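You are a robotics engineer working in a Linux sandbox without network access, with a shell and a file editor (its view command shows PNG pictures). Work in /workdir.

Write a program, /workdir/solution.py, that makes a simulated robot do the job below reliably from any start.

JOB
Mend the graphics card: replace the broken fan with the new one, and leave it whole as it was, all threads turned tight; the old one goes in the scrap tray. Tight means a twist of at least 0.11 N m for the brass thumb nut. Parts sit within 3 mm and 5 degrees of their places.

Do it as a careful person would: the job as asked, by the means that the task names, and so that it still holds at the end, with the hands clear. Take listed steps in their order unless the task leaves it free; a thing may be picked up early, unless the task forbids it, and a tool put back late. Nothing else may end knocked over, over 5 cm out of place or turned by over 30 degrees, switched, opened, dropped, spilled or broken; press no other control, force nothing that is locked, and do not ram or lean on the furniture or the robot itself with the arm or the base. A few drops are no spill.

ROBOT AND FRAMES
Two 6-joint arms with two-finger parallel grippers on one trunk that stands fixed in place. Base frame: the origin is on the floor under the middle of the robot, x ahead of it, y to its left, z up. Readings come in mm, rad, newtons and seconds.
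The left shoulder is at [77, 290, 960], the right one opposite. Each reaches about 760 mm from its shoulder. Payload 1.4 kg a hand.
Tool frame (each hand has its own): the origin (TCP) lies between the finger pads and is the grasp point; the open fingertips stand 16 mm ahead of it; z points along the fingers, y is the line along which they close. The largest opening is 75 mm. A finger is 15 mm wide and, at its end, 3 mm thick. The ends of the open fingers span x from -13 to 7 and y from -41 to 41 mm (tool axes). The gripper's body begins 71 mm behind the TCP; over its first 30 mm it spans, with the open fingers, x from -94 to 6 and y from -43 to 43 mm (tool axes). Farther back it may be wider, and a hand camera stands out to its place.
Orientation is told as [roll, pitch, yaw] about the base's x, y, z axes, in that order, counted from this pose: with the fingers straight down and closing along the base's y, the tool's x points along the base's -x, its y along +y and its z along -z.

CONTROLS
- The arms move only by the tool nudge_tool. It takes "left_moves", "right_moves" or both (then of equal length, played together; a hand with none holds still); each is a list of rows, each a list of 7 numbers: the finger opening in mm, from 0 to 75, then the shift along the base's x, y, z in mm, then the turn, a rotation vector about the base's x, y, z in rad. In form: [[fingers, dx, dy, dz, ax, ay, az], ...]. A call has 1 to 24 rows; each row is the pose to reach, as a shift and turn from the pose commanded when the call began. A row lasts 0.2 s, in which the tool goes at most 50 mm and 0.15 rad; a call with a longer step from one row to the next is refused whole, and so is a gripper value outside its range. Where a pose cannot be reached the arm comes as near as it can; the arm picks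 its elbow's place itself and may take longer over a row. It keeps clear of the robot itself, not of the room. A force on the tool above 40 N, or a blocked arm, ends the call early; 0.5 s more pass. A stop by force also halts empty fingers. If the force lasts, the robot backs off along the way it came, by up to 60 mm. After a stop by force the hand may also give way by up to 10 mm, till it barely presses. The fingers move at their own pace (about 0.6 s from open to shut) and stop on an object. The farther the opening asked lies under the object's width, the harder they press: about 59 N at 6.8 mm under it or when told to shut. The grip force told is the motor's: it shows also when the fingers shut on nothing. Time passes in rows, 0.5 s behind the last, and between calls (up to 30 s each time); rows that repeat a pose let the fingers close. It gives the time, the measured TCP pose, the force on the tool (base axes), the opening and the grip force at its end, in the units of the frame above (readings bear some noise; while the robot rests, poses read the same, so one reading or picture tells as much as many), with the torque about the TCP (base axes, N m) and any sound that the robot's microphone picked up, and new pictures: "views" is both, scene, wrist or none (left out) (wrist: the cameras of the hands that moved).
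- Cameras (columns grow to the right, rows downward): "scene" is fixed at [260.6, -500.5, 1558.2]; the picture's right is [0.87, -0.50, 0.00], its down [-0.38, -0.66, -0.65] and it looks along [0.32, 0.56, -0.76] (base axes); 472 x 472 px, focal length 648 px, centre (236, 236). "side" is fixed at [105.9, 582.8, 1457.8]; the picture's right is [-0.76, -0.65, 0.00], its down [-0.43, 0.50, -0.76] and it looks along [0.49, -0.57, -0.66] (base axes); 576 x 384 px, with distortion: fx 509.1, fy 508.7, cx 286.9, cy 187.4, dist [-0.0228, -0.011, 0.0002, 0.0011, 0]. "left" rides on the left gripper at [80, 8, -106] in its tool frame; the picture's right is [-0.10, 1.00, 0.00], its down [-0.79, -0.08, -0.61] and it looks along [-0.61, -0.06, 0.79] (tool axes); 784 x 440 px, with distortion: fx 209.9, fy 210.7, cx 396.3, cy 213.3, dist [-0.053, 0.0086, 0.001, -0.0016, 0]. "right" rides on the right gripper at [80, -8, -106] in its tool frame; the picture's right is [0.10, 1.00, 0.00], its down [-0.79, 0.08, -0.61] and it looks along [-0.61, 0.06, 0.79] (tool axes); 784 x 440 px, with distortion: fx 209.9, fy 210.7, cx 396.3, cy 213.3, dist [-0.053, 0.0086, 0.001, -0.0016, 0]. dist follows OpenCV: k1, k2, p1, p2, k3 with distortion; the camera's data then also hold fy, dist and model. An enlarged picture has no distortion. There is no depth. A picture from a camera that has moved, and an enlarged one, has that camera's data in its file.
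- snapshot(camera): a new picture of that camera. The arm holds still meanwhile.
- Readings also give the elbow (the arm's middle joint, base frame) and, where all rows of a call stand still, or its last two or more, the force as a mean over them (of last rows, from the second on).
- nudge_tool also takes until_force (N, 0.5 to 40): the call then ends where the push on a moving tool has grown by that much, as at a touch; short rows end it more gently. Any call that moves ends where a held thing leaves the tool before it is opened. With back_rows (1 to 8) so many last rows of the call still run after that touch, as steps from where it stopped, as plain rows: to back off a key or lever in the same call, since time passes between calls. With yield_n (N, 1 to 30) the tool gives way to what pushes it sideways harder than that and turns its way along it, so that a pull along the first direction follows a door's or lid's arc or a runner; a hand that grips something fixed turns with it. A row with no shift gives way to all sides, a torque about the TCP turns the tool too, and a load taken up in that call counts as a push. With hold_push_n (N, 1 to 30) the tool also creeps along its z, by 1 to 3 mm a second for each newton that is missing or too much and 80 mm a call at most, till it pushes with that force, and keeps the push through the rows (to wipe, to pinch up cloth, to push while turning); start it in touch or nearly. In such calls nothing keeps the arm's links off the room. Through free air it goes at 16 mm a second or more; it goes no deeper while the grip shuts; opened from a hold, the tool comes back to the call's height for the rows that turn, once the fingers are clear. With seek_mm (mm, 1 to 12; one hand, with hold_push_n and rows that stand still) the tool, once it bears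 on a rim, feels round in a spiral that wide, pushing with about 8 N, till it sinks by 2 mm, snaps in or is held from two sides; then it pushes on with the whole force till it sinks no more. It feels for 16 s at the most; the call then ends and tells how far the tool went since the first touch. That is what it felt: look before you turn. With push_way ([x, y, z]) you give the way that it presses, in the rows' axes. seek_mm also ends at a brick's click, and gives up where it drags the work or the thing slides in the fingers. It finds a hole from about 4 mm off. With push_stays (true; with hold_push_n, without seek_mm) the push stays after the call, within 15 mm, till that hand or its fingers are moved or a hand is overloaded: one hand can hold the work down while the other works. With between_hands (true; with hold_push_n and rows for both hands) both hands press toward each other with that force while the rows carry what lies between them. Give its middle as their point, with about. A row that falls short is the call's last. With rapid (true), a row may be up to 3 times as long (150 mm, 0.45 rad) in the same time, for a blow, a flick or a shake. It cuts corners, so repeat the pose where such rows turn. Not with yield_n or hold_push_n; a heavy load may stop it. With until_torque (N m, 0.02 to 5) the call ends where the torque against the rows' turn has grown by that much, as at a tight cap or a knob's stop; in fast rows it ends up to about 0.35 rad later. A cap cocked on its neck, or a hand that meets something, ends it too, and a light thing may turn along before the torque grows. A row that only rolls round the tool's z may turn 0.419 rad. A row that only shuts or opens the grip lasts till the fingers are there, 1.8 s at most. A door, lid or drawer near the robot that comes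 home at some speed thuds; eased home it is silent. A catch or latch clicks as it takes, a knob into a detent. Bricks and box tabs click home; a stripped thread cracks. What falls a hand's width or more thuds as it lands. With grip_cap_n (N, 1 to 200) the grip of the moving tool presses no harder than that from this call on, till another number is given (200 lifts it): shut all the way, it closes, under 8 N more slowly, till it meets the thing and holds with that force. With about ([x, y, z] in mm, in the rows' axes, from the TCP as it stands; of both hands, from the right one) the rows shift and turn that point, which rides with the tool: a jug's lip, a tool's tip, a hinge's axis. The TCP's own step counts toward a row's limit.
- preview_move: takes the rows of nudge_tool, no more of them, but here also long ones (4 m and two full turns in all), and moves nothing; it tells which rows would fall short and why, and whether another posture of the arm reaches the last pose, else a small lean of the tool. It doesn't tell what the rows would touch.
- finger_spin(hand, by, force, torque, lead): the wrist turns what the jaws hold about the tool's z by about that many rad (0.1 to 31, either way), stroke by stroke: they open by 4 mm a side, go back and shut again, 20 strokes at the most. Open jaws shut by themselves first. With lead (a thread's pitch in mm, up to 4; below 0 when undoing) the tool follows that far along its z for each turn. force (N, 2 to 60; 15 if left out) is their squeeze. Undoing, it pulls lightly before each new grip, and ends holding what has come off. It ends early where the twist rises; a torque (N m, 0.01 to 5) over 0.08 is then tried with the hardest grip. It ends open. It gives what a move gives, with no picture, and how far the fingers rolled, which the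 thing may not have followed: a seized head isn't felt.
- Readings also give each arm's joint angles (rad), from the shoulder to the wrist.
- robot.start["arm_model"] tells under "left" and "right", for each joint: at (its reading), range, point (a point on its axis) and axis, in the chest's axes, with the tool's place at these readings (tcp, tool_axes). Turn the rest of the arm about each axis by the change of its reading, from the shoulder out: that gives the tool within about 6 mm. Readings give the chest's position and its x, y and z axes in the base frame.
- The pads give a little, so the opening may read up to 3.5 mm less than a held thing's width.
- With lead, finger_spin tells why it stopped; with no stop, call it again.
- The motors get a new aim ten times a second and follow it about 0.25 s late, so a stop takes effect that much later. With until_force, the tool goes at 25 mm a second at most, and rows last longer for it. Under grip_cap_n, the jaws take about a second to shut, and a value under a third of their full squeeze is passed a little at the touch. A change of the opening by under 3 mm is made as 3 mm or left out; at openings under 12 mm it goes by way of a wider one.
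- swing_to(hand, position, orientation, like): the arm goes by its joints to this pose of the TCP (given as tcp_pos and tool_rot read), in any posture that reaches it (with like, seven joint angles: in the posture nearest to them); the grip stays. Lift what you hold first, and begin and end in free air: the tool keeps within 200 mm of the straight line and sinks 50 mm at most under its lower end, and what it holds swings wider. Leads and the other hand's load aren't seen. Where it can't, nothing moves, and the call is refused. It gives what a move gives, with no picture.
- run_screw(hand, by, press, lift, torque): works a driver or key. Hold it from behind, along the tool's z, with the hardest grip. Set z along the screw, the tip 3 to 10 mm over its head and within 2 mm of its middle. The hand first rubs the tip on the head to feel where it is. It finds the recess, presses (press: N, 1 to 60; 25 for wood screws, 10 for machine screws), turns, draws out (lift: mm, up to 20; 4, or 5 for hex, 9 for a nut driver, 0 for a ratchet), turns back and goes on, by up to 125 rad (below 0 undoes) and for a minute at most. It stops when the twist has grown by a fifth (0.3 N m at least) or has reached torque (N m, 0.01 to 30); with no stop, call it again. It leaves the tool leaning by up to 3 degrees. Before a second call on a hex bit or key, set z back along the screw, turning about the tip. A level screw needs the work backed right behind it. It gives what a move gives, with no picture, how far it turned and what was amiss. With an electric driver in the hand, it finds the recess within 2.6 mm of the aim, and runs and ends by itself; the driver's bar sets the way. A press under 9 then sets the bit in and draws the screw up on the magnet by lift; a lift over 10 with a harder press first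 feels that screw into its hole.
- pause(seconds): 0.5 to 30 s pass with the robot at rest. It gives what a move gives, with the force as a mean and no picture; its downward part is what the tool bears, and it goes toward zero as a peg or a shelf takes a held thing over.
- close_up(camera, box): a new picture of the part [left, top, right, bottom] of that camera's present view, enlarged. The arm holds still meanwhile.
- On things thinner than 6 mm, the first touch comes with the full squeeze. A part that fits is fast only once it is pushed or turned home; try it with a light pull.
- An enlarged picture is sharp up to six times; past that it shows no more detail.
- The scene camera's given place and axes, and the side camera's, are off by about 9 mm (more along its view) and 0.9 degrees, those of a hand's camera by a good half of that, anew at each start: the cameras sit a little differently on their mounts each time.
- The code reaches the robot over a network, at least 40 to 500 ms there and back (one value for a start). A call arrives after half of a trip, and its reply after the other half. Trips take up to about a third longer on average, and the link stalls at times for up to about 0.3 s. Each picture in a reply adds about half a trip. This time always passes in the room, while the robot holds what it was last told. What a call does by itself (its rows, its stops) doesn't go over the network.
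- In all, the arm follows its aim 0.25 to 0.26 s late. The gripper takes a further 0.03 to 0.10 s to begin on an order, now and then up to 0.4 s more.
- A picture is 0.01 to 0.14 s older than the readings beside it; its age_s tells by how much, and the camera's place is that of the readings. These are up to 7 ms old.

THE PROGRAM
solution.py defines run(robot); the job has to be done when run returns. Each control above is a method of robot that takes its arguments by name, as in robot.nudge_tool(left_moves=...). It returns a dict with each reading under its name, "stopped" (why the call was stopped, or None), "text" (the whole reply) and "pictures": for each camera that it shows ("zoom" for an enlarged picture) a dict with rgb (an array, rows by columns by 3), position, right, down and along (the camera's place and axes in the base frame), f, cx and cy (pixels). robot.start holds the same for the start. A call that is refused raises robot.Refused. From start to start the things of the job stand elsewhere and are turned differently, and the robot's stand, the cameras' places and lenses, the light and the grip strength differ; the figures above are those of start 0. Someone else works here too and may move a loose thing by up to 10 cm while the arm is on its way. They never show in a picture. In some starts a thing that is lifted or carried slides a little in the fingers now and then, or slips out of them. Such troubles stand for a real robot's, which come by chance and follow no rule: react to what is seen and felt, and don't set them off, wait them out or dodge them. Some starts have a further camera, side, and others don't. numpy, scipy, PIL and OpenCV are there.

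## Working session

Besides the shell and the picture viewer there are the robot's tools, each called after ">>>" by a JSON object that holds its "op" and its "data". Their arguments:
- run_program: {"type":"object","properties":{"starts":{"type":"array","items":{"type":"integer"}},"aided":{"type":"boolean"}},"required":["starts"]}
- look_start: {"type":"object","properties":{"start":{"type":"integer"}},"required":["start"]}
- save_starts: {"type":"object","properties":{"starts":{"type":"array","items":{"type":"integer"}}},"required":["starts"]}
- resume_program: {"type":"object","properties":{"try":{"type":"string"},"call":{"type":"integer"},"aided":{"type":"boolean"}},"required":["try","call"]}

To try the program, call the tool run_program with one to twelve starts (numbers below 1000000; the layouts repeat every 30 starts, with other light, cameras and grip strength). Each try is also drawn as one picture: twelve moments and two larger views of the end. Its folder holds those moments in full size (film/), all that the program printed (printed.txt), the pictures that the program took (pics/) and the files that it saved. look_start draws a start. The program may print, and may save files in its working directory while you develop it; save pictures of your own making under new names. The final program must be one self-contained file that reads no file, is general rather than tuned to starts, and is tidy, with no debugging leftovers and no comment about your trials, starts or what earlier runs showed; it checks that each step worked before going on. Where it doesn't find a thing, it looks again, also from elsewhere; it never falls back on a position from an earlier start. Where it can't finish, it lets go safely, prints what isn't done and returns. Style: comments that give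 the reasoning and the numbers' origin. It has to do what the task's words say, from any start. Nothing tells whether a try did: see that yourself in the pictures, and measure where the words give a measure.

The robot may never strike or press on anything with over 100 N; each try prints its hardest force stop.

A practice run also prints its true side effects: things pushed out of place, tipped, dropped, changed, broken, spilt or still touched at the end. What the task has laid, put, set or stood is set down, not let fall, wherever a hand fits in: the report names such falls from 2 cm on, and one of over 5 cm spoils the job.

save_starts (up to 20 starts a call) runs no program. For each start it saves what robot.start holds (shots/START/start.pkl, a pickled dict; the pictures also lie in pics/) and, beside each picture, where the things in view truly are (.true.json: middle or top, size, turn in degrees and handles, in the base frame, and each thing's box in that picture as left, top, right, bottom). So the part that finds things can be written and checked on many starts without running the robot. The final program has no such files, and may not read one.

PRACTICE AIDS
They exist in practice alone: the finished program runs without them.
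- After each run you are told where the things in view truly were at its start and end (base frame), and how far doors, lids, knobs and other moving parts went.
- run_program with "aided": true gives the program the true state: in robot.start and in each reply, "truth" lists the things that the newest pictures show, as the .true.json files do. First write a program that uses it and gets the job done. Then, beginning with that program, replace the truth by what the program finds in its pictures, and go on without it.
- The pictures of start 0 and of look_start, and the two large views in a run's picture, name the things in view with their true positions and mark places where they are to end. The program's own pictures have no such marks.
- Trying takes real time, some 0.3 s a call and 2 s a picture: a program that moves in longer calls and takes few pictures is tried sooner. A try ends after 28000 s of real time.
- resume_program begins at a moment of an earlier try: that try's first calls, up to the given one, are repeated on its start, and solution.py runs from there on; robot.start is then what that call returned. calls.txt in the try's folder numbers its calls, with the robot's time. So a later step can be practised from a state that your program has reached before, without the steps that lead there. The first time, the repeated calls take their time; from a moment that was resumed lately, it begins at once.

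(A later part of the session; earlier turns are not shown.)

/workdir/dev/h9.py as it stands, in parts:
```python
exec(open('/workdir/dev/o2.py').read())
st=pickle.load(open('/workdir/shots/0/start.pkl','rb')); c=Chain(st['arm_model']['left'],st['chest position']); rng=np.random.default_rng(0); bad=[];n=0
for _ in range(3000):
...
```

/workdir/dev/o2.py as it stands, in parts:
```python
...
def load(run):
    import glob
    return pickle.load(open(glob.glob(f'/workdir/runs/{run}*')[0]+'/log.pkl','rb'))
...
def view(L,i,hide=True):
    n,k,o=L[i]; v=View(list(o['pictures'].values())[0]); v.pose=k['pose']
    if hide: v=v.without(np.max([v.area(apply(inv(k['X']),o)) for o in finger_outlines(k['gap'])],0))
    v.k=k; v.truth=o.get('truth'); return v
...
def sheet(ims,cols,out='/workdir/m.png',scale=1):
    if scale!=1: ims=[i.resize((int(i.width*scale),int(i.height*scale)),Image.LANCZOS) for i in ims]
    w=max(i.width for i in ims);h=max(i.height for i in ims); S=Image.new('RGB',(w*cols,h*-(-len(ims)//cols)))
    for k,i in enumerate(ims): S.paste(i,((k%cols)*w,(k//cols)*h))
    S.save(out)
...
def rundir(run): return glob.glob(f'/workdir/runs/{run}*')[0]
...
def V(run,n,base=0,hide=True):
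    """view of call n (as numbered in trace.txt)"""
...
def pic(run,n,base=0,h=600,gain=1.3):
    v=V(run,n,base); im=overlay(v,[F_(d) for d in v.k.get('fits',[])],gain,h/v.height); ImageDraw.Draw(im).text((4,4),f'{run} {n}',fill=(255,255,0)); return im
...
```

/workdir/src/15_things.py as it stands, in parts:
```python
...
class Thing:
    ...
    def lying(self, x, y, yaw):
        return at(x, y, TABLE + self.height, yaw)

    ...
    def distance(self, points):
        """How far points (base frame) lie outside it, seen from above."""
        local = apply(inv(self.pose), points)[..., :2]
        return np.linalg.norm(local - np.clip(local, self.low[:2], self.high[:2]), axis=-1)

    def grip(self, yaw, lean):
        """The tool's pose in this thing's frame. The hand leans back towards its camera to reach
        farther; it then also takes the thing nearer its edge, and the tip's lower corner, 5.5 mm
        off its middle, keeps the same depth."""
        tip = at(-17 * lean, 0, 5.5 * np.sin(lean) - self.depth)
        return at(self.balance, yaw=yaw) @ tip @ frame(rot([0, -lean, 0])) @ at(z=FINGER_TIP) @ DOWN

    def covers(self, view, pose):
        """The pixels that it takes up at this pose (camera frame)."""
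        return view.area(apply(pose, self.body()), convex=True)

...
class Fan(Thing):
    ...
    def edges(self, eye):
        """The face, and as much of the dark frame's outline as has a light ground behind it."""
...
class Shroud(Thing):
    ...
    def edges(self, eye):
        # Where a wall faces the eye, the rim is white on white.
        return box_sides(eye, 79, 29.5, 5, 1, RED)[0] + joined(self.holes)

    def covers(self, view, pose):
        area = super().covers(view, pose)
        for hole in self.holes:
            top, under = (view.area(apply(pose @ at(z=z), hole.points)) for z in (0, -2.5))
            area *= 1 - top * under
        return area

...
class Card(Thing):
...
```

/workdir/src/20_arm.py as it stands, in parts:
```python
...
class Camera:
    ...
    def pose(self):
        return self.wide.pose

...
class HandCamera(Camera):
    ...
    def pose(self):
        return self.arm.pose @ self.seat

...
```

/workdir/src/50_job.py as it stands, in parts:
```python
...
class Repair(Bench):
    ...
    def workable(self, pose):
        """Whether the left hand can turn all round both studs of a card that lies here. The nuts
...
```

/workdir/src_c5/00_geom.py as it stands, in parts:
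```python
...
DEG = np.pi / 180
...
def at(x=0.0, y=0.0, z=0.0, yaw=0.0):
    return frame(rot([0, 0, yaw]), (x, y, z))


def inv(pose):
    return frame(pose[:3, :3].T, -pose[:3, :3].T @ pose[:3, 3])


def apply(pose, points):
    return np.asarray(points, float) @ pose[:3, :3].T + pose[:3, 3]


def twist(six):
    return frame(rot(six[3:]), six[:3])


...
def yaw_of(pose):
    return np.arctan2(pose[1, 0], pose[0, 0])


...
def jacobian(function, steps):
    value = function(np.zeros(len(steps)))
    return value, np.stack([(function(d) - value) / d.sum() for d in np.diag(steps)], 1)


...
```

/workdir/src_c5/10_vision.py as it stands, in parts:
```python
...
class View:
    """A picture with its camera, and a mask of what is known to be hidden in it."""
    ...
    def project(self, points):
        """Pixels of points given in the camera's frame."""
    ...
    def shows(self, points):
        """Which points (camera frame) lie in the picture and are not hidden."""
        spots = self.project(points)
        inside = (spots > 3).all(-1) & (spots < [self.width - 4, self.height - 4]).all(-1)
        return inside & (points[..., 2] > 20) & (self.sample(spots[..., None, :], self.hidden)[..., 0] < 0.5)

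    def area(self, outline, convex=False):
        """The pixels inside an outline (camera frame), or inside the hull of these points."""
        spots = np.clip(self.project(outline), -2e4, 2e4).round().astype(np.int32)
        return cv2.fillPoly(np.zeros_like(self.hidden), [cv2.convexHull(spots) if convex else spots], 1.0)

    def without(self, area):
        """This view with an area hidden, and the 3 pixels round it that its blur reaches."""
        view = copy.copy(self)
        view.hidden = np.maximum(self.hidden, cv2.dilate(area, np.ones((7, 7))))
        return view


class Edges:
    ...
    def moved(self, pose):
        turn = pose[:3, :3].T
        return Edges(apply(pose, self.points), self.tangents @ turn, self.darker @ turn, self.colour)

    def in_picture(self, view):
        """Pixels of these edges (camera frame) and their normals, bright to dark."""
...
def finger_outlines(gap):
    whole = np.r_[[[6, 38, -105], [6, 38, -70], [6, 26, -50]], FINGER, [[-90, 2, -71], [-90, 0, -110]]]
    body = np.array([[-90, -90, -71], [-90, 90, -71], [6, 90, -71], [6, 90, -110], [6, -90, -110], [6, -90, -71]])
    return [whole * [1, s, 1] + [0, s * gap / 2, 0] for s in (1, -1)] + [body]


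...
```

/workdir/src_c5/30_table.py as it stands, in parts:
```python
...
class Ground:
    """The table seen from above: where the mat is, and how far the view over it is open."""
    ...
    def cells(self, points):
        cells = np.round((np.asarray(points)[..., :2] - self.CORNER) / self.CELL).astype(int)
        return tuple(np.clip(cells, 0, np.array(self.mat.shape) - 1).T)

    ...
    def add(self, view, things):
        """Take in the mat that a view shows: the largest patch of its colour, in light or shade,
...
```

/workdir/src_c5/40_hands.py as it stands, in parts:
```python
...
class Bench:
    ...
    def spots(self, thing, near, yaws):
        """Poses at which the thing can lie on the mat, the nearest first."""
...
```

```bash
cd /workdir; sed -n '/CHECKPOINT screw on the thumb nut by/,$p' runs/021_start0/trace.txt | grep -v "settle\|travelled" | sed -n '1,200p' | awk -F'[][ ]' '$2<419 || ($2>522 && $2<535)' | cut -c1-170 | tail -52; python3 - <<'P'
exec(open('dev/o2.py').read())
sheet([pic('021_start0',n,h=480) for n in (415,418,527,312)],2)
P
```

```text
[384 811.2]      fit  the bracket span 7.5 n 54/74 0.73  [-0.5  0.5 -1.4  0.1 -0.1  0.1] 0.0s
[384 811.2]    saw thumb nut by the bracket [ 414.7  219.1  756.  -130.9    0.1]  truth@384 [425, 211, 748, -14, 0] [457, 58, 780, -117, 0]
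[388 817.9]   picked [ 414.3  219.2  778.7 -130.9    0.3] F [0.2, -0.1, -3.6] T [-0.02, -0.05, -0.01] gap 14.3 lead [ 0.1 -1.9 -0.5  0.3  0.1 -0. ]
[390 821.0]      fit  the bracket span 4.5 n 36/38 0.95  [-1.3  1.4 -1.3 -0.   0.   0. ] 0.0s
[390 821.0]      fit card span 7.5 n 135/155 0.87  [-1.   1.   0.1 -1.   0.1 -1.1] 0.1s
[390 821.0]    on card  the bracket [   2.3   14.8   21.9    0.5    2.3 -134.5] truth@390 [357, 146, 801, -51, 1] [457, 58, 780, -117, 0]
[393 825.9]      fit  the bracket span 4.5 n 36/38 0.95  [-0.5  0.5 -1.  -0.   0.  -0. ] 0.0s
[393 825.9]      fit card span 7.5 n 112/123 0.91  [ 1.7  1.  -1.5 -0.6 -0.4  0.5] 0.1s
[393 825.9]    on card  the bracket [   1.1   19.     2.8   -0.2   -0.4 -135.1] truth@393 [358, 148, 780, -51, 1] [457, 58, 780, -117, 0]
[395 829.0]      fit  the bracket span 4.5 n 39/39 1.00  [ 0.8 -1.   2.1 -0.   0.  -0. ] 0.0s
[395 829.0]      fit card span 7.5 n 139/161 0.86  [-1.  -0.8  1.4 -1.3  0.4 -0.3] 0.1s
[395 829.0]    on card  the bracket [   1.1   -0.9   20.2    1.4    0.8 -134.8] truth@395 [346, 134, 802, -51, 1] [457, 58, 780, -117, 0]
[397 831.0]      fit  the bracket span 4.5 n 39/39 1.00  [ 0.7 -1.   1.9 -0.   0.  -0. ] 0.0s
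[397 831.0]      fit card span 7.5 n 136/158 0.86  [ 0.2  2.  -0.2 -1.5  0.3  0.4] 0.1s
[397 831.0]    on card  the bracket [   0.2   -1.6   13.     0.1    0.3 -135.4] truth@397 [345, 134, 794, -51, 1] [457, 58, 780, -117, 0]
[400 833.5]      fit  the bracket span 4.5 n 38/38 1.00  [ 0.7 -1.   1.8 -0.   0.   0. ] 0.0s
[400 833.5]      fit card span 7.5 n 129/153 0.84  [ 0.5 -1.4  1.1 -1.5  0.3 -0.4] 0.1s
[400 833.5]    on card  the bracket [   1.3    0.3    8.9    0.4    1.  -135.7] truth@400 [347, 135, 790, -52, 0] [457, 58, 780, -117, 0]
[402 834.8]      fit  the bracket span 4.5 n 38/38 1.00  [ 0.6 -0.8  1.6 -0.   0.   0. ] 0.0s
[402 834.8]      fit card span 7.5 n 128/151 0.85  [ 0.5  0.1  0.1 -1.4  0.2  0.2] 0.1s
[402 834.8]    on card  the bracket [   0.2   -0.3    9.4    0.1    1.1 -134.7] truth@402 [345, 135, 791, -51, 1] [457, 58, 780, -117, 0]
[405 837.1]      fit  the bracket span 4.5 n 38/38 1.00  [ 0.8 -1.1  2.  -0.   0.   0. ] 0.0s
[405 837.1]      fit card span 7.5 n 137/158 0.87  [-1.6 -0.1 -0.4 -1.5  0.5  0.2] 0.1s
[405 837.1]    on card  the bracket [   4.3    0.3   10.6    1.3    0.8 -135.4] truth@405 [349, 133, 792, -51, 1] [457, 58, 780, -117, 0]
[408 839.6]      fit  the bracket span 4.5 n 38/38 1.00  [ 0.7 -0.9  1.7 -0.   0.   0. ] 0.0s
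[408 839.6]      fit card span 7.5 n 135/154 0.88  [ 1.1 -0.  -0.6 -1.4  0.3 -0.5] 0.1s
[408 839.6]    on card  the bracket [   0.7   -1.    11.5    0.2    0.5 -135.5] truth@408 [345, 134, 793, -51, 1] [457, 58, 780, -117, 0]
[411 841.9]      fit  the bracket span 4.5 n 39/39 1.00  [ 0.7 -0.9  1.8 -0.   0.   0. ] 0.0s
[411 841.9]      fit card span 7.5 n 135/153 0.88  [-0.8 -0.1  0.6 -1.4  0.5  0.2] 0.1s
[411 841.9]    on card  the bracket [   2.8    0.4    8.3    0.6    0.4 -137.1] truth@411 [348, 134, 790, -53, 1] [457, 58, 780, -117, 0]
[413 843.2]      fit  the bracket span 4.5 n 39/39 1.00  [ 0.7 -0.9  1.7 -0.   0.   0. ] 0.0s
[413 843.2]      fit card span 7.5 n 128/153 0.84  [ 0.9  0.1  0.7 -1.2  0.3 -0.1] 0.1s
[413 843.2]    on card  the bracket [   0.2   -0.4    8.8   -0.2    0.5 -136.3] truth@413 [345, 135, 790, -52, 1] [457, 58, 780, -117, 0]
[415 844.7]      fit  the bracket span 4.5 n 39/39 1.00  [ 0.7 -1.   1.9 -0.   0.   0. ] 0.0s
[415 844.7]      fit card span 7.5 n 128/152 0.84  [-0.7  0.  -0.5 -1.2  0.3  0.2] 0.1s
[415 844.7]    on card  the bracket [   0.9    0.1    9.6   -0.1    0.5 -136.9] truth@415 [346, 135, 791, -53, 1] [457, 58, 780, -117, 0]
[416 847.3]    dip [-1.7  1.1 -3.9  0.4  0.7 -0.1] slant [ 0.49 -0.3 ]
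[418 849.4]      fit  the bracket span 4.5 n 40/40 1.00  [ 0.6 -0.7  1.4 -0.   0.  -0. ] 0.0s
[418 849.4]      fit card span 7.5 n 119/146 0.82  [ 1.1 -0.2 -1.3 -1.7  0.1  0.1] 0.1s
[418 849.4]    on card  the bracket [  -0.9   -0.2    6.6   -0.6    0.9 -134.9] truth@418 [345, 136, 788, -51, 1] [457, 58, 780, -117, 0]
[524 982.3]      fit  the bracket span 4.5 n 37/37 1.00  [ 0.5 -0.1  0.9 -0.   0.   0. ] 0.0s
[524 982.3]      fit card span 7.5 n 132/153 0.86  [-0.2  0.7  0.4 -1.4  0.2 -0.2] 0.1s
[524 982.3]    on card  the bracket [   1.5   -0.8   11.3    0.3    0.2 -179.3] truth@524 [347, 134, 792, -101, 2] [457, 58, 780, -117, 0]
[525 984.8]    dip [-2.4  1.3 -5.   0.5  0.8  0. ] slant [ 0.49 -0.29]
[527 986.9]      fit  the bracket span 4.5 n 33/37 0.89  [ 0.3 -0.4  0.6 -0.   0.   0. ] 0.0s
[527 986.9]      fit card span 7.5 n 119/146 0.82  [-0.4  0.6 -0.6 -2.6  0.2 -0.3] 0.1s
[527 986.9]    on card  the bracket [   0.9   -1.7    4.2   -0.7    1.9 -179.3] truth@527 [346, 134, 786, -102, 1] [457, 59, 781, -117, 1]
[528 990.5]    turned [-1.95  1.  ] rise 4.45 roll -2.01 F [1.6, -4.7, 0.1] T [0.1, -0.04, 0.07] gap 14.3 lead [-0.6 -1.   0.9 -1.1 -0.5 -0.9]
[530 995.5]      fit  the bracket span 7.5 n 59/74 0.80  [-1.1 -1.2 -1.7 -0.   0.  -0. ] 0.0s
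[530 995.5]      fit card span 7.5 n 270/329 0.82  [-1.8 -0.1 -1.  -0.1  0.8  0.2] 0.1s
[530 995.5]    rise 2.03 pred 4.45 stud [338.5 140.7] yaw [-32.9   0.9] cd [0. 0.] truth@530 [346, 134, 785, 145, 0] [456, 58, 780, -117, 0]
[533 1003.5]    turned [-4.  1.] rise 3.52 roll -1.99 F [0.6, -4.3, -0.1] T [-0.18, -0.29, 0.05] gap 14.3 lead [-0.7 -1.   0.9 -1.2  0.  -1.5]
```

View /workdir/m.png

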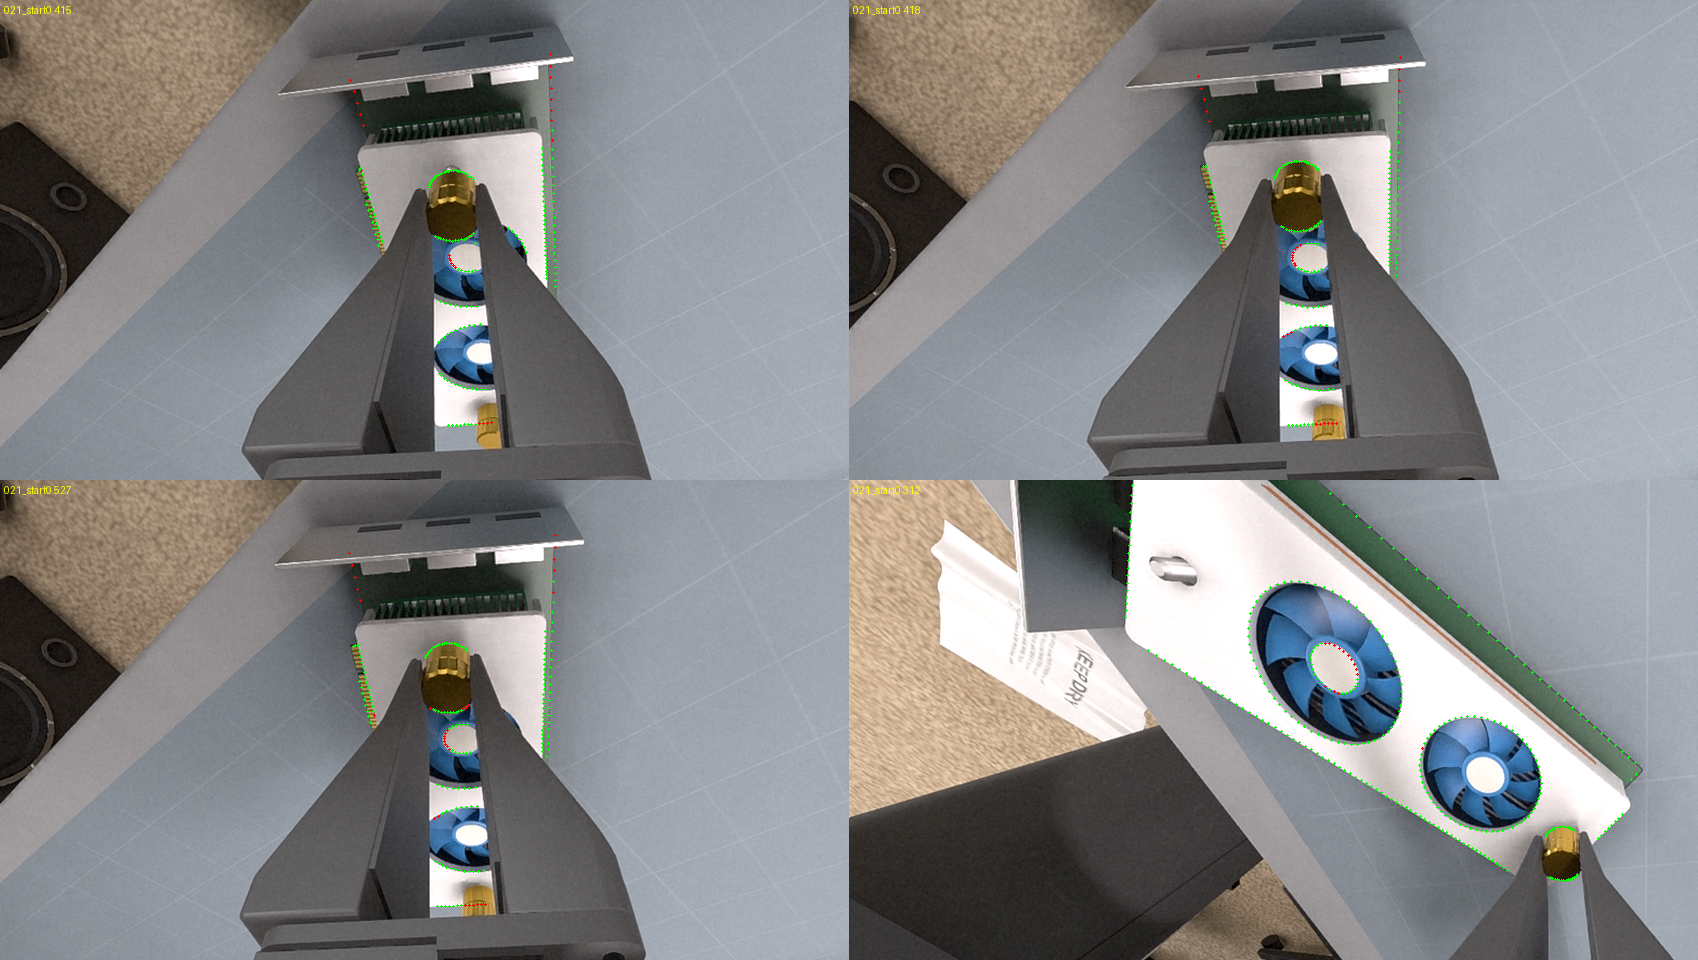

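```bash
cd /workdir; cat > t13.py <<'P'
exec(open('dev/o2.py').read())
st=pickle.load(open('shots/0/start.pkl','rb')); v=View(st['pictures']['left'])
X=V('021_start0',415).k['X']; card=Card(); nut=card.nuts[0]
v=v.without(np.max([v.area(apply(inv(X),o)) for o in finger_outlines(14.3)],0))
for nut in card.nuts:
  print(nut.name)
  for phi in range(0,360,20):
    # tool x points at phi from the direction to the card's middle
    yaw=np.radians(phi)+(0 if nut.seat[0,3]>0 else np.pi)
    top=nut.seat@at(z=10); tool=top@nut.grip(yaw,0); cam=tool@X; T=inv(cam)
    vv=v.without(nut.covers(v,T@top))
    e=card.edges(cam[:3,3]); sh=vv.shows(apply(T,e.points)); n=e.moved(T).in_picture(v)[1]
    f=lambda d:np.sum(v.project(apply(T@twist(d),e.points))*n,1)[sh]
    _,J=jacobian(f,[.01]*3+[1e-4]*3); C=np.linalg.inv(J.T@J/.15**2)
    p=np.array([nut.seat[0,3],0,8.]); S=np.c_[np.eye(3),np.cross(np.eye(3),p).T]; D=np.sqrt(np.diag(S@C@S.T))
    print(phi,'toolx',tool[:2,0].round(1),sh.sum(),D.round(2),'tilt',np.degrees(np.sqrt(np.diag(C))[3:5]).round(2))
P
python3 t13.py
```

```text
thumb nut at the card's end
0 toolx [-1.  0.] 289 [0.01 0.02 0.04] tilt [0.03 0.04]
20 toolx [-0.9 -0.3] 304 [0.01 0.02 0.04] tilt [0.03 0.04]
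40 toolx [-0.8 -0.6] 292 [0.01 0.03 0.05] tilt [0.04 0.04]
60 toolx [-0.5 -0.9] 328 [0.01 0.03 0.04] tilt [0.03 0.02]
80 toolx [-0.2 -1. ] 332 [0.01 0.03 0.05] tilt [0.04 0.02]
100 toolx [ 0.2 -1. ] 345 [0.02 0.03 0.05] tilt [0.04 0.02]
120 toolx [ 0.5 -0.9] 303 [0.02 0.03 0.06] tilt [0.04 0.03]
140 toolx [ 0.8 -0.6] 233 [0.03 0.04 0.07] tilt [0.05 0.03]
160 toolx [ 0.9 -0.3] 160 [0.04 0.04 0.08] tilt [0.06 0.06]
180 toolx [ 1. -0.] 152 [0.03 0.03 0.07] tilt [0.05 0.04]
200 toolx [0.9 0.3] 161 [0.04 0.03 0.08] tilt [0.05 0.06]
220 toolx [0.8 0.6] 141 [0.03 0.04 0.08] tilt [0.06 0.04]
240 toolx [0.5 0.9] 243 [0.03 0.04 0.06] tilt [0.05 0.03]
260 toolx [0.2 1. ] 282 [0.02 0.03 0.05] tilt [0.04 0.03]
280 toolx [-0.2  1. ] 315 [0.02 0.03 0.05] tilt [0.04 0.02]
300 toolx [-0.5  0.9] 304 [0.01 0.03 0.05] tilt [0.04 0.02]
320 toolx [-0.8  0.6] 281 [0.01 0.03 0.04] tilt [0.04 0.02]
340 toolx [-0.9  0.3] 244 [0.02 0.03 0.05] tilt [0.04 0.04]
thumb nut by the bracket
0 toolx [ 1. -0.] 299 [0.01 0.02 0.04] tilt [0.03 0.04]
20 toolx [0.9 0.3] 307 [0.01 0.02 0.04] tilt [0.03 0.04]
40 toolx [0.8 0.6] 268 [0.02 0.03 0.05] tilt [0.04 0.04]
60 toolx [0.5 0.9] 299 [0.01 0.03 0.05] tilt [0.04 0.02]
80 toolx [0.2 1. ] 302 [0.01 0.03 0.05] tilt [0.04 0.02]
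100 toolx [-0.2  1. ] 301 [0.02 0.03 0.06] tilt [0.04 0.03]
120 toolx [-0.5  0.9] 256 [0.04 0.04 0.08] tilt [0.04 0.03]
140 toolx [-0.8  0.6] 176 [0.06 0.04 0.09] tilt [0.05 0.03]
160 toolx [-0.9  0.3] 113 [0.08 0.04 0.08] tilt [0.06 0.06]
180 toolx [-1.  0.] 127 [0.07 0.03 0.07] tilt [0.05 0.03]
200 toolx [-0.9 -0.3] 180 [0.06 0.02 0.07] tilt [0.04 0.06]
220 toolx [-0.8 -0.6] 159 [0.06 0.04 0.08] tilt [0.05 0.04]
240 toolx [-0.5 -0.9] 254 [0.04 0.04 0.08] tilt [0.04 0.03]
260 toolx [-0.2 -1. ] 295 [0.03 0.03 0.07] tilt [0.04 0.03]
280 toolx [ 0.2 -1. ] 330 [0.01 0.03 0.05] tilt [0.04 0.02]
300 toolx [ 0.5 -0.9] 332 [0.01 0.03 0.05] tilt [0.03 0.02]
320 toolx [ 0.8 -0.6] 314 [0.01 0.03 0.04] tilt [0.04 0.02]
340 toolx [ 0.9 -0.3] 276 [0.01 0.03 0.05] tilt [0.04 0.04]
```

```bash
cd /workdir; seg(){ awk -F'[][ ]' -v a=$2 -v b=$3 '$2>=a && $2<=b' runs/$1/trace.txt | grep -v "settle" | sed 's/ lead .*//' | cut -c1-${4:-160}; }; seg 021_start0 196 215; echo; seg 021_start0 606 626;  seg 021_start0 20 32 | grep -v fit; cat > seg.sh <<'P'
#!/bin/bash
awk -F'[][ ]' -v a=$2 -v b=$3 '$2>=a && $2<=b' /workdir/runs/$1/trace.txt | grep -v "${4:-settle}" | sed 's/ lead .*//' | cut -c1-${5:-160}
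P
chmod +x seg.sh
```

```text
[196 451.9]   let_go [372.   -7.8 751.2   0.    0.7] F [0.8, -0.9, 5.5] T [0.23, 0.11, 0.03] gap 49.0
[198 455.8]   pick right broken fan lean 22 roll -0.77 stretch 0.711 strain 24
[200 462.5]    travelled left [270. 360. 950.] miss [ 0.4 -1.7 -0.  -0.3 -0.2  0. ]
[201 467.8]    travelled right [359.  -8. 819.] miss [ 2.2 -2.   0.9  0.1  0.1 -0. ]
[202 467.8]      fit broken fan span 7.5 n 3/138 0.02 FAIL [-7.6  7.5 -1.6 -0.1  0.1  0.2] 0.1s
[203 467.8]      fit broken fan span 33 n 21/138 0.15 FAIL [ 18.4 -37.3 -29.2  -0.3   1.4 -19.2] 0.3s
[205 467.8]      fit broken fan span 20.0 n 124/137 0.91  [ 15.1  21.9 -29.8   0.3   0.8   0.1] 0.2s
[205 467.8]   scan right broken fan True [326.3  65.5 750.   -0.5   0. ] truth@205 [325, 56, 745, -1, 0]
[205 467.8] TROUBLE the broken fan is not where it was
[206 473.1]   pick right broken fan lean 22 roll 0.64 stretch 0.746 strain 29
[207 477.9]    travelled right [326.  53. 819.] miss [ 2.4 -0.2  0.3  0.1 -0.  -0.3]
[208 477.9]      fit broken fan span 7.5 n 102/138 0.74  [-2.7  2.5  0.3  0.5  0.2  0.1] 0.1s
[208 477.9]    saw broken fan [325.6  66.1 750.1  -0.6   0.4] learnt truth@208 [325, 56, 745, -1, 0]
[210 480.2]      fit broken fan span 7.5 n 114/140 0.81  [ 0.2 -0.8 -0.3  0.1  0.1 -0.1] 0.1s
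[210 480.2]    saw broken fan [326.4  65.3 749.8  -0.7   0.4] learnt truth@210 [325, 56, 745, -1, 0]
[212 482.8]      fit broken fan span 7.5 n 110/141 0.78  [ 0.   0.8 -0.2  0.2 -0.1  0.1] 0.1s
[212 482.8]    saw broken fan [326.5  65.4 749.8  -0.6   0.4] learnt truth@212 [325, 56, 745, -1, 0]

[606 1152.8]    turned [-0.15 10.  ] rise 0.0 roll -1.96 F [-2.7, -5.0, 8.5] T [0.15, 0.13, 0.3] gap 14.3
[607 1156.2] CHECKPOINT put the card back
[607 1156.2]   pick left card lean 0 roll -0.05 stretch 0.798 strain 1
[609 1163.5]    travelled left [389. 108. 833.] miss [-2.   1.7 -1.1  0.3  0.4 -0.3]
[610 1163.5]      fit card span 7.5 n 355/411 0.86  [-0.1  0.9  0.6 -0.5 -0.7 -0.3] 0.1s
[610 1163.5]    saw card [393.7 106.2 771.5 -33.4   0.5] learnt truth@610 [399, 98, 763, -35, 0]
[612 1166.0]      fit card span 7.5 n 361/405 0.89  [ 0.8 -0.9  0.  -0.3 -0.3  0.1] 0.1s
[612 1166.0]    saw card [393.8 105.1 771.6 -33.2   0.8] learnt truth@612 [399, 98, 763, -35, 0]
[615 1169.7]      fit card span 7.5 n 322/375 0.86  [-0.5 -0.3  0.3  0.8  0.1 -0.1] 0.1s
[615 1169.7]    saw card [393.3 105.2 771.9 -33.4   0.1] learnt truth@615 [399, 98, 763, -35, 0]
[619 1177.0]   picked [390.4 106.9 781.9 -33.4   1.1] F [0.4, -0.4, -9.3] T [-0.13, -0.07, -0.01] gap 58.5
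[619 1177.0]   set_down left card [457.3  83.9 772.  -41.9   0. ]
[620 1180.5]    travelled left [453.  87. 804.] miss [ 0.5 -0.8 13.5 -0.3 -0.3  0. ]
[621 1180.5]      fit card span 4.5 n 241/326 0.74  [ 0.6  0.1  0.5 -0.9 -0.3 -0.1] 0.0s
[622 1182.3]    reply stopped in row 4 (left hand): the force on the tool passed its limit at 40 N (the readings are from after the stop); the commanded pose is
[623 1183.2]    reply None ['stops so far: 1, the hardest at 40 N']
[623 1183.2] TROUBLE the left arm stopped: stopped in row 4 (left hand): the force on the tool passed its limit at 40 N (the readings are from after the stop); 
[624 1185.7]    reply None ['stops so far: 1, the hardest at 40 N']
[624 1185.7]   set_down left card [445.   85.  772.  -41.9   0. ]
[625 1188.5]    reply None ['stops so far: 1, the hardest at 40 N']
[625 1188.5]    travelled left [440.  89. 804.] miss [-0.1  0.5  9.8  0.2  0.1 -0. ]
[626 1188.5]      fit card span 4.5 n 254/324 0.78  [-0.   0.1 -0.  -0.1 -0.2  0.1] 0.0s
[20 32.2]    travelled left [270. 360. 950.] miss [ 0.9 -0.2  1.7 -0.1 -0.6 -0.2]
[21 32.2] CHECKPOINT bring the card within reach
[21 32.2]   pick left card lean 0 roll -0.24 stretch 0.916 strain 2
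[22 40.3]    travelled left [454.  87. 834.] miss [ 0.9  2.8  0.7  0.5 -0.1  0.3]
[23 40.3]    saw card [447.5  85.8 772.6 -42.6   0.8] learnt truth@23 [453, 80, 763, -44, 0]
[25 42.9]    saw card [447.3  85.3 772.2 -42.5   0.6] learnt truth@25 [453, 80, 763, -44, 0]
[27 45.8]    saw card [447.3  85.6 772.3 -42.3   0.5] learnt truth@27 [453, 80, 763, -44, 0]
[30 52.2]   picked [442.6  88.3 778.4 -42.3   1.6] F [1.5, 0.2, -8.5] T [-0.06, -0.12, 0.0] gap 58.5
[30 52.2]   set_down left card [415.  130.  772.  -61.9   0. ]
[31 55.5]    travelled left [413. 134. 805.] miss [ 2.7 -1.  13.2 -0.3 -0.9  0.2]
```

```bash
cd /workdir; ./seg.sh 021_start5 268 300; echo; ./seg.sh 021_start5 437 452; echo;  ./seg.sh 021_start7 183 262 "settle\|stops so far" 150
```

```text
[268 542.2]    travelled left [475. 107. 794.] miss [ 1.8  0.   3.3 -0.1 -0.4  0.1]
[269 542.2]      fit shroud span 4.5 n 250/265 0.94  [ 0.4 -0.3 -5.4 -0.1 -0.2  0. ] 0.0s
[270 544.9]   let_go [476.3  97.4 759.3  89.6   0.6] F [0.3, 0.5, 5.3] T [-0.02, 0.2, 0.03] gap 58.1
[272 548.5]   pick left shroud lean 0 roll -1.12 stretch 0.902 strain 5
[273 551.1]    travelled left [476.  97. 823.] miss [ 0.2 -0.  -2.5 -0.1  0.5 -0. ]
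[274 551.1]      fit shroud span 7.5 n 304/324 0.94  [-0.1  7.7  0.8  0.5  0.3 -0.8] 0.1s
[274 551.1]    saw shroud [468.9  97.8 759.6  88.9   0.5] learnt truth@274 [464, 98, 749, 89, 0]
[276 553.2]      fit shroud span 7.5 n 310/324 0.96  [-0.4 -0.4 -0.  -0.3  0.1  0.1] 0.1s
[276 553.2]    saw shroud [469.2  97.4 759.5  89.    0.3] learnt truth@276 [464, 98, 749, 89, 0]
[278 555.5]      fit shroud span 7.5 n 281/321 0.88  [ 0.1  0.3 -0.4  0.1  0.   0.1] 0.0s
[278 555.5]    saw shroud [468.9  97.5 759.1  89.1   0.3] learnt truth@278 [464, 98, 749, 89, 0]
[282 561.9]   picked [468.1  98.  780.8  89.1   0.4] F [0.3, 0.4, -3.2] T [-0.03, -0.06, -0.03] gap 58.4
[284 569.9]    travelled left [479. 365. 802.] miss [ 3.2 -0.2  4.1  0.2 -0.6 -0.3]
[285 569.9]      fit shroud span 4.5 n 258/279 0.92  [-0.2 -0.3  0.9 -0.3  0.1 -0.1] 0.0s
[285 569.9]      fit card span 7.5 n 109/141 0.77  [-0.  -1.2 -0.6  0.6  0.5 -0.1] 0.1s
[285 569.9]    on card shroud [-0.8 -1.8 23.9 -1.9 -0.4  0.3] truth@285 [471, 362, 787, -85, 1]
[287 571.4]      fit shroud span 4.5 n 256/280 0.91  [-0.  -0.   0.  -0.1 -0.   0. ] 0.0s
[287 571.4]      fit card span 7.5 n 80/122 0.66  [ 0.3  1.1  1.1 -0.   0.7 -0.3] 0.1s
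[287 571.4]    on card shroud [ 1.  -0.1 15.4  0.6 -0.3  0.2] truth@287 [473, 361, 778, -86, 1]
[289 572.4]      fit shroud span 4.5 n 261/279 0.94  [ 0.   0.1 -0.1  0.  -0.1 -0. ] 0.0s
[289 572.4]      fit card span 7.5 n 77/142 0.54 FAIL [ 0.5  0.3 -0.3 -0.1  0.6  0.2] 0.1s
[290 572.4]      fit card span 7.5 n 80/123 0.65  [ 0.4  0.3 -0.6 -0.2  0.2  0.2] 0.1s
[290 572.4]    saw card [478.9 364.9 771.9 -85.7   1. ] learnt truth@290 [469, 371, 760, -85, 0]
[290 572.4] TROUBLE the shroud is not seen clearly on the card
[291 575.2]   set_down left shroud [ 535.  175.  759. -116.    0.]
[292 580.4]    travelled left [535. 175. 791.] miss [-0.5  2.8  0.2  0.1 -0.   0.3]
[293 580.4]      fit shroud span 4.5 n 237/280 0.85  [-0.   0.  -0.   0.3  0.1 -0. ] 0.0s
[294 583.3]   let_go [ 535.8  175.2  758.3 -116.2    0.3] F [-5.7, -0.4, 4.0] T [0.08, -0.07, 0.01] gap 58.4
[296 587.0]   pick left shroud lean 0 roll -1.77 stretch 0.905 strain 13
[298 594.8]    travelled left [536. 175. 823.] miss [-2.2  0.2 -0.8 -0.3  0.4  0. ]
[299 594.8]      fit shroud span 7.5 n 311/324 0.96  [ 1.9  0.6  0.9  0.1 -0.  -0.1] 0.1s
[299 594.8]    saw shroud [ 535.4  173.5  759.7 -116.2    0.1] learnt truth@299 [530, 173, 749, -116, 0]

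[437 827.9]    travelled left [446. 506. 822.] miss [ 1.1 -1.8 -0.4 -0.   0.2 -0.4]
[438 827.9]      fit  the bracket span 7.5 n 0/74 0.00 FAIL [-7.3 -3.4  0.  -0.   0.   3.4] 0.0s
[439 827.9]      fit  the bracket span 33 n 10/74 0.14 FAIL [-12.3  35.4  37.1   0.   -0.    0.1] 0.1s
[441 827.9]      fit  the bracket span 14.0 n 73/74 0.99  [-2.3 -0.9  1.1 -0.2 -0.  -0.8] 0.1s
[441 827.9]   scan left thumb nut by the bracket True [ 530.7  478.7  756.  -176.4    0. ] truth@441 [525, 475, 748, -104, 0] [480, 293, 780, -124, 0]
[441 827.9] TROUBLE the thumb nut by the bracket is not where it was
[442 831.7]   pick left thumb nut by the bracket lean 12 roll 0.49 stretch 0.917 strain 84
[443 834.9]    travelled left [526. 474. 823.] miss [-1.8  2.2 -1.6 -0.3  0.3  0.1]
[444 834.9]      fit  the bracket span 7.5 n 62/74 0.84  [ 0.2 -2.4  0.4 -0.  -0.  -3.4] 0.0s
[444 834.9]    saw thumb nut by the bracket [ 530.5  481.3  756.  -179.8    0. ]  truth@444 [525, 475, 748, -104, 0] [480, 293, 780, -124, 0]
[446 837.0]      fit  the bracket span 7.5 n 52/74 0.70  [-0.4  0.9  1.  -0.  -0.  -3.3] 0.0s
[446 837.0]    saw thumb nut by the bracket [531.6 480.9 756.  176.9   0.1]  truth@446 [525, 475, 748, -104, 0] [480, 293, 780, -124, 0]
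[449 840.1]      fit  the bracket span 7.5 n 41/74 0.55  [ 1.7  1.3  1.5 -0.  -0.   0. ] 0.0s
[449 840.1]    saw thumb nut by the bracket [531.  480.6 756.  176.9   0.1]  truth@449 [525, 475, 748, -104, 0] [480, 293, 780, -124, 0]

[183 475.6]      fit card span 7.5 n 262/313 0.84  [-1.   1.  -0.   0.  -0.2  0. ] 0.1s
[183 475.6]    saw card [440.4 140.4 772.1 -90.9   0.2] learnt truth@183 [451, 153, 760, -90, 0]
[185 478.8]      fit card span 7.5 n 231/298 0.78  [-0.2 -0.  -0.1  0.1 -0.1  0. ] 0.1s
[185 478.8]    saw card [440.4 140.6 772.  -90.9   0.1] learnt truth@185 [451, 153, 760, -90, 0]
[191 489.9]    reply stopped in row 11 (left hand): the held thing left the tool; the commanded pose is now the measured one ['stopped in row 11 (left
[192 491.1] TROUBLE the left arm stopped: stopped in row 11 (left hand): the held thing left the tool; the commanded pose is now the measured one
[192 491.1]   let_go [435.7 114.3 792.7 -90.9   1. ] F [0.6, -0.2, 0.0] T [-0.01, 0.01, 0.0] gap 0.0
[196 496.4]      fit broken fan span 20.0 n 55/138 0.40 FAIL [ 15.5   0.9 -14.4   1.2  -0.6   0.9] 0.2s
[197 496.4]      fit broken fan span 20.0 n 30/141 0.21 FAIL [ 45.2 -33.5 -25.3   1.7   1.7  28.1] 0.2s
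[198 496.4]      fit broken fan span 20.0 n 15/140 0.11 FAIL [ 78.  -31.3 -38.8  -2.5  -2.5  -9.6] 0.2s
[198 496.4]   scan left broken fan False  truth@198 [446, 120, 764, -90, 0]
[199 504.9]    travelled left [ 350.  300. 1000.] miss [-1.1  0.4 -3.5 -0.   0.2 -0.5]
[201 504.9]      fit broken fan span 20.0 n 76/140 0.54 FAIL [ 5.6  9.9 -8.2  1.1  1.3  1.4] 0.2s
[202 504.9]      fit broken fan span 20.0 n 29/138 0.21 FAIL [ 25.2  30.3 -16.9   1.8  -7.3  19.9] 0.2s
[203 504.9]      fit broken fan span 20.0 n 26/141 0.18 FAIL [ 46.7   0.1 -35.3   0.6   2.5  29.5] 0.2s
[204 504.9]      fit broken fan span 20.0 n 20/137 0.15 FAIL [ 23.9  25.4 -22.7   2.1  -4.2  -3.3] 0.2s
[204 504.9]   scan left broken fan False  truth@204 [446, 120, 764, -90, 0]
[205 512.8]    travelled left [270. 360. 950.] miss [ 1.4 -0.2  2.6  0.1 -0.7 -0.1]
[207 512.8]      fit broken fan span 20.0 n 28/140 0.20 FAIL [ 78.   22.8 -44.9   4.7  -1.8  30.4] 0.2s
[208 512.8]      fit broken fan span 20.0 n 21/138 0.15 FAIL [ 23.4  17.7 -19.8   7.4  -0.3  -0.4] 0.2s
[208 512.8]   scan left broken fan False  truth@208 [446, 120, 764, -90, 0]
[209 519.7]    travelled left [ 350.  130. 1000.] miss [ 1.7 -0.8  1.9 -0.2 -0.5 -0.1]
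[211 519.7]      fit broken fan span 20.0 n 105/138 0.76  [ -3.3  13.2 -11.    0.4   0.    0.6] 0.2s
[211 519.7]   scan left broken fan True [453.  115.  750.  -90.2   0. ] truth@211 [446, 120, 764, -90, 0]
[211 519.7]   pick left broken fan lean 22 roll -1.16 stretch 0.764 strain 27
[212 526.6]    travelled left [453. 128. 819.] miss [-3.4  1.3 -2.2  0.1  0.4 -0. ]
[213 526.6]      fit broken fan span 7.5 n 14/138 0.10 FAIL [ 6.2  5.2 -0.4 -2.5  1.7 -2. ] 0.1s
[214 526.6]      fit broken fan span 33 n 51/140 0.36 FAIL [ 68.5 -34.5 -35.8   5.7  -1.9   1.2] 0.3s
[216 526.6]      fit broken fan span 20.0 n 39/140 0.28 FAIL [ 55.  -17.2 -46.1   1.7   1.5  -1.2] 0.2s
[217 526.6]      fit broken fan span 20.0 n 19/142 0.13 FAIL [ 83.8 -29.7 -48.2   3.5  -0.1  -0.9] 0.2s
[218 526.6]      fit broken fan span 20.0 n 11/106 0.10 FAIL [ -8.3 -22.7  -0.9  -2.9  -4.1  10.4] 0.3s
[218 526.6]   scan left broken fan False  truth@218 [446, 120, 764, -90, 0]
[218 526.6] TROUBLE the broken fan is not where it was
[221 535.3]      fit broken fan span 20.0 n 113/139 0.81  [  8.4  -0.7 -11.    0.5  -0.1  -0.2] 0.2s
[221 535.3]   scan left broken fan True [429.5  98.8 750.  -90.5   0. ] truth@221 [446, 120, 764, -90, 0]
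[221 535.3]   pick left broken fan lean 22 roll -1.11 stretch 0.732 strain 27
[222 539.9]    travelled left [430. 111. 819.] miss [ 1.1  3.   0.1 -0.1 -0.2  0.2]
[223 539.9]      fit broken fan span 7.5 n 28/138 0.20 FAIL [ 9.6 -3.8 -1.9  1.8 -1.9  0.4] 0.1s
[224 539.9]      fit broken fan span 33 n 50/138 0.36 FAIL [-3.1  3.9  0.7  0.7 -0.3 -0. ] 0.3s
[226 539.9]      fit broken fan span 20.0 n 49/138 0.36 FAIL [-2.   5.6  0.9 -0.4  0.2  0. ] 0.2s
[227 539.9]      fit broken fan span 20.0 n 30/142 0.21 FAIL [ 46.3 -34.2 -26.    1.5   2.5  26. ] 0.2s
[228 539.9]      fit broken fan span 20.0 n 18/138 0.13 FAIL [ 90.1 -30.2 -48.1  -3.    7.1  -6.4] 0.2s
[228 539.9]   scan left broken fan False  truth@228 [446, 120, 764, -90, 0]
[228 539.9] TROUBLE the broken fan is not where it was
[231 548.6]      fit broken fan span 20.0 n 38/138 0.28 FAIL [ 36.   -5.1 -34.3  -1.2   0.5  -0.2] 0.2s
[232 548.6]      fit broken fan span 20.0 n 29/125 0.23 FAIL [ 19.9  18.7 -23.    1.2  -2.3  20.1] 0.1s
[233 548.6]      fit broken fan span 20.0 n 23/141 0.16 FAIL [ 12.5 -25.5 -11.    1.1   0.8  28.3] 0.2s
[234 548.6]      fit broken fan span 20.0 n 24/141 0.17 FAIL [ 40.1 -24.8 -20.6   1.8  -0.8  31.2] 0.1s
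[234 548.6]   scan left broken fan False  truth@234 [446, 120, 764, -90, 0]
[235 557.2]    travelled left [ 350.  300. 1000.] miss [-1.1 -1.5 -2.5  0.2  0.4 -0.2]
[237 557.2]      fit broken fan span 20.0 n 94/140 0.67  [ 10.4  13.1 -13.5   0.2   0.3  -0. ] 0.2s
[237 557.2]   scan left broken fan True [448.7 100.6 750.  -90.5   0. ] truth@237 [446, 120, 764, -90, 0]
[237 557.2]   pick left broken fan lean 22 roll -1.13 stretch 0.765 strain 27
[238 564.0]    travelled left [449. 113. 819.] miss [-0.1  0.8 -1.1 -0.   0.3  0.5]
[239 564.0]      fit broken fan span 7.5 n 30/139 0.22 FAIL [ 5.3 -5.9  3.4  0.6  4.   0.4] 0.0s
[240 564.0]      fit broken fan span 33 n 45/140 0.32 FAIL [ 52.6 -27.4 -34.5   2.9   0.9   3.1] 0.3s
[242 564.0]      fit broken fan span 20.0 n 34/140 0.24 FAIL [ 57.6 -15.5 -53.6  -0.9   0.6  -1.9] 0.2s
[243 564.0]      fit broken fan span 20.0 n 30/142 0.21 FAIL [ 41.  -47.3 -29.4   1.3   1.6  27.1] 0.2s
[244 564.0]      fit broken fan span 20.0 n 11/87 0.13 FAIL [ 74.3 -36.6 -44.1   0.2   2.9 -26.3] 0.2s
[244 564.0]   scan left broken fan False  truth@244 [446, 120, 764, -90, 0]
[244 564.0] TROUBLE the broken fan is not where it was
[247 572.4]      fit broken fan span 20.0 n 32/138 0.23 FAIL [ 47.   -9.3 -37.4  -0.1  -1.1   3. ] 0.2s
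[248 572.4]      fit broken fan span 20.0 n 25/141 0.18 FAIL [ 37.6 -28.6 -20.2   2.    0.9  28.8] 0.2s
[249 572.4]      fit broken fan span 20.0 n 13/123 0.11 FAIL [ 13.5 -26.2 -12.5  -3.5   3.   12.1] 0.2s
[249 572.4]   scan left broken fan False  truth@249 [446, 120, 764, -90, 0]
[250 580.3]    travelled left [ 350.  300. 1000.] miss [ 0.7 -0.1 -2.7  0.   0.4 -0.1]
[252 580.3]      fit broken fan span 20.0 n 76/140 0.54 FAIL [ 7.1 11.1 -8.7  1.1  1.4  0.7] 0.2s
[253 580.3]      fit broken fan span 20.0 n 28/138 0.20 FAIL [ -5.1  26.6 -13.2   1.4  -2.2 -10.9] 0.2s
[254 580.3]      fit broken fan span 20.0 n 26/141 0.18 FAIL [ 58.7   6.7 -36.9  -1.7  -3.3  30.1] 0.2s
[255 580.3]      fit broken fan span 20.0 n 23/138 0.17 FAIL [17.3  8.4 -3.2  2.8  1.9  1.1] 0.2s
[255 580.3]   scan left broken fan False  truth@255 [446, 120, 764, -90, 0]
[256 588.2]    travelled left [270. 360. 950.] miss [-0.2 -0.4  3.2 -0.  -0.9 -0.3]
[258 588.2]      fit broken fan span 20.0 n 29/140 0.21 FAIL [ 67.7  16.7 -43.8  -1.2  -5.1  30.2] 0.2s
[259 588.2]      fit broken fan span 20.0 n 26/138 0.19 FAIL [ 22.2  17.5 -19.1   5.8   4.5   3.2] 0.2s
[259 588.2]   scan left broken fan False  truth@259 [446, 120, 764, -90, 0]
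[260 595.0]    travelled left [ 350.  130. 1000.] miss [ 2.6  0.3  5.  -0.3 -0.6  0. ]
[262 595.0]      fit broken fan span 20.0 n 108/138 0.78  [ -3.7  14.9 -12.1   0.1   0.3   0.2] 0.2s
[262 595.0]   scan left broken fan True [451.3 115.6 750.  -90.2   0. ] truth@262 [446, 120, 764, -90, 0]
[262 595.0]   pick left broken fan lean 22 roll -1.16 stretch 0.76 strain 27
```

```bash
cd /workdir; cat >> dev/o2.py <<'P'
import io,zlib
def ck(run,name):
    C=pickle.load(open(rundir(run)+'/ck.pkl','rb')); n=[k for k,(a,b) in C.items() if name in a][0]
    class U(pickle.Unpickler):
        def persistent_load(self,p): return {'class':lambda:globals()[p[1]],'robot':lambda:None,'none':lambda:None}[p[0]]()
    return U(io.BytesIO(zlib.decompress(C[n][1]))).load()
def groundmap(J,extra=()):
    g=J.ground; im=np.zeros(g.mat.shape+(3,),np.uint8); im[...,0]=g.mat*100; im[...,1]=g.open*100; im[...,2]=(g.room>25)*200
    for t in J.lying(): im[t.distance(g.GRID)==0]=255
    for p in extra: im[g.cells(p)]=(255,0,0)
    return Image.fromarray(im[::-1,::-1]).resize((1000,640),0)
P
python3 - <<'P'
exec(open('dev/o2.py').read())
J=ck('021_start5','bring the card'); card=J.card
print(card.pose[:3,3],yaw_of(card.pose)/DEG)
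yaws = yaw_of(card.pose) + np.array([0, -20, 20, -45, 45]) * DEG
sp=list(J.spots(card, card.pose[:3, 3], yaws)); ok=[s for s in sp if J.workable(s) and J.workable(at(15)@s)]
print(len(sp),len(ok),[(s[:2,3].round(),round(yaw_of(s)/DEG)) for s in ok[:12]])
sheet([groundmap(J,[s[:3,3] for s in ok]),Image.open('runs/021_start5/film/00_0s.png')],2,scale=.8)
P
grep -n "TROUBLE\|set_down\|pick " runs/021_start5/trace.txt | head -8
```

```text
[552.88 133.28 772.  ] -132.2632458915622
1596 10 [(array([490., 250.]), -87), (array([490., 265.]), -87), (array([490., 280.]), -87), (array([490., 295.]), -87), (array([490., 310.]), -87), (array([505., 325.]), -87), (array([490., 325.]), -87), (array([490., 340.]), -87), (array([490., 355.]), -87), (array([490., 370.]), -87)]
23:[19 26.2]   pick left card lean 22 roll 1.17 stretch 0.936 strain 35
34:[32 47.1]   set_down left card [490.  370.  772.  -87.3   0. ]
108:[96 205.3]   set_down left thumb nut at the card's end [ 490.   235.   756.  -176.9    0. ]
173:[157 350.7]   set_down left thumb nut by the bracket [ 445.   505.   756.  -175.4    0. ]
178:[162 362.2]   pick left shroud lean 0 roll 1.5 stretch 0.802 strain 9
189:[170 376.1]   set_down left shroud [ 550.   205.   759.  -115.5    0. ]
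194:[175 387.7]   pick left broken fan lean 0 roll 1.56 stretch 0.792 strain 10
205:[185 403.3]   set_down left broken fan [ 475.   85.  750. -120.    0.]
```

View /workdir/m.png

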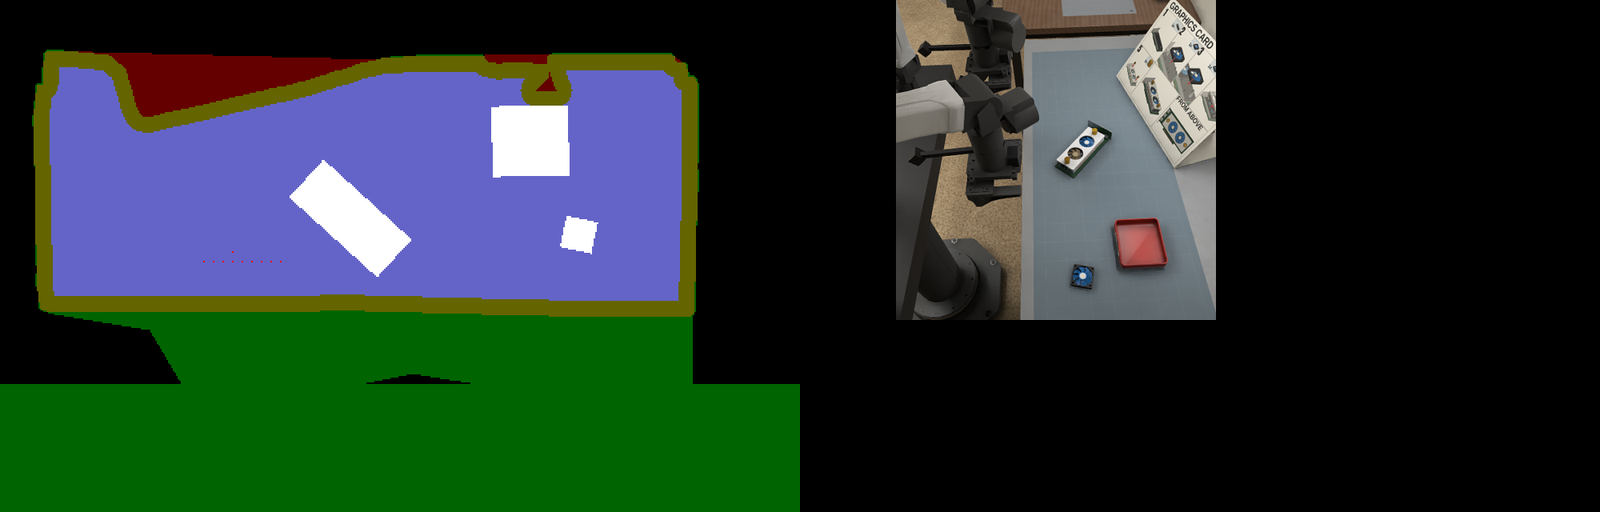

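```bash
cd /workdir; python3 - <<'P'
exec(open('dev/o2.py').read())
import json
for n in range(30):
    st=pickle.load(open(f'shots/{n}/start.pkl','rb')); g=Ground(); g.add(View(st['pictures']['scene']),[])
    xs=[g.GRID[:,k,0][g.mat[:,k]>0] for k in (200,230,260,290)]
    T=json.load(open(glob.glob(f'shots/{n}/pics/*scene*true.json')[0])); T=T if isinstance(T,list) else list(T.values())[0]
    c={t['name']:t for t in T if 'centre' in t}
    f=lambda k:(np.array(c[k]['centre'][:2]).astype(int).tolist(),int(c[k]['yaw'])) if k in c else None
    print(n,[int(x.min()) for x in xs if len(x)],'card',f('fan shroud'),'fan',f('new fan'),'tray',f('scrap tray'))
P
```

```text
Traceback (most recent call last):
  File "<stdin>", line 7, in <module>
TypeError: 'float' object is not iterable
```

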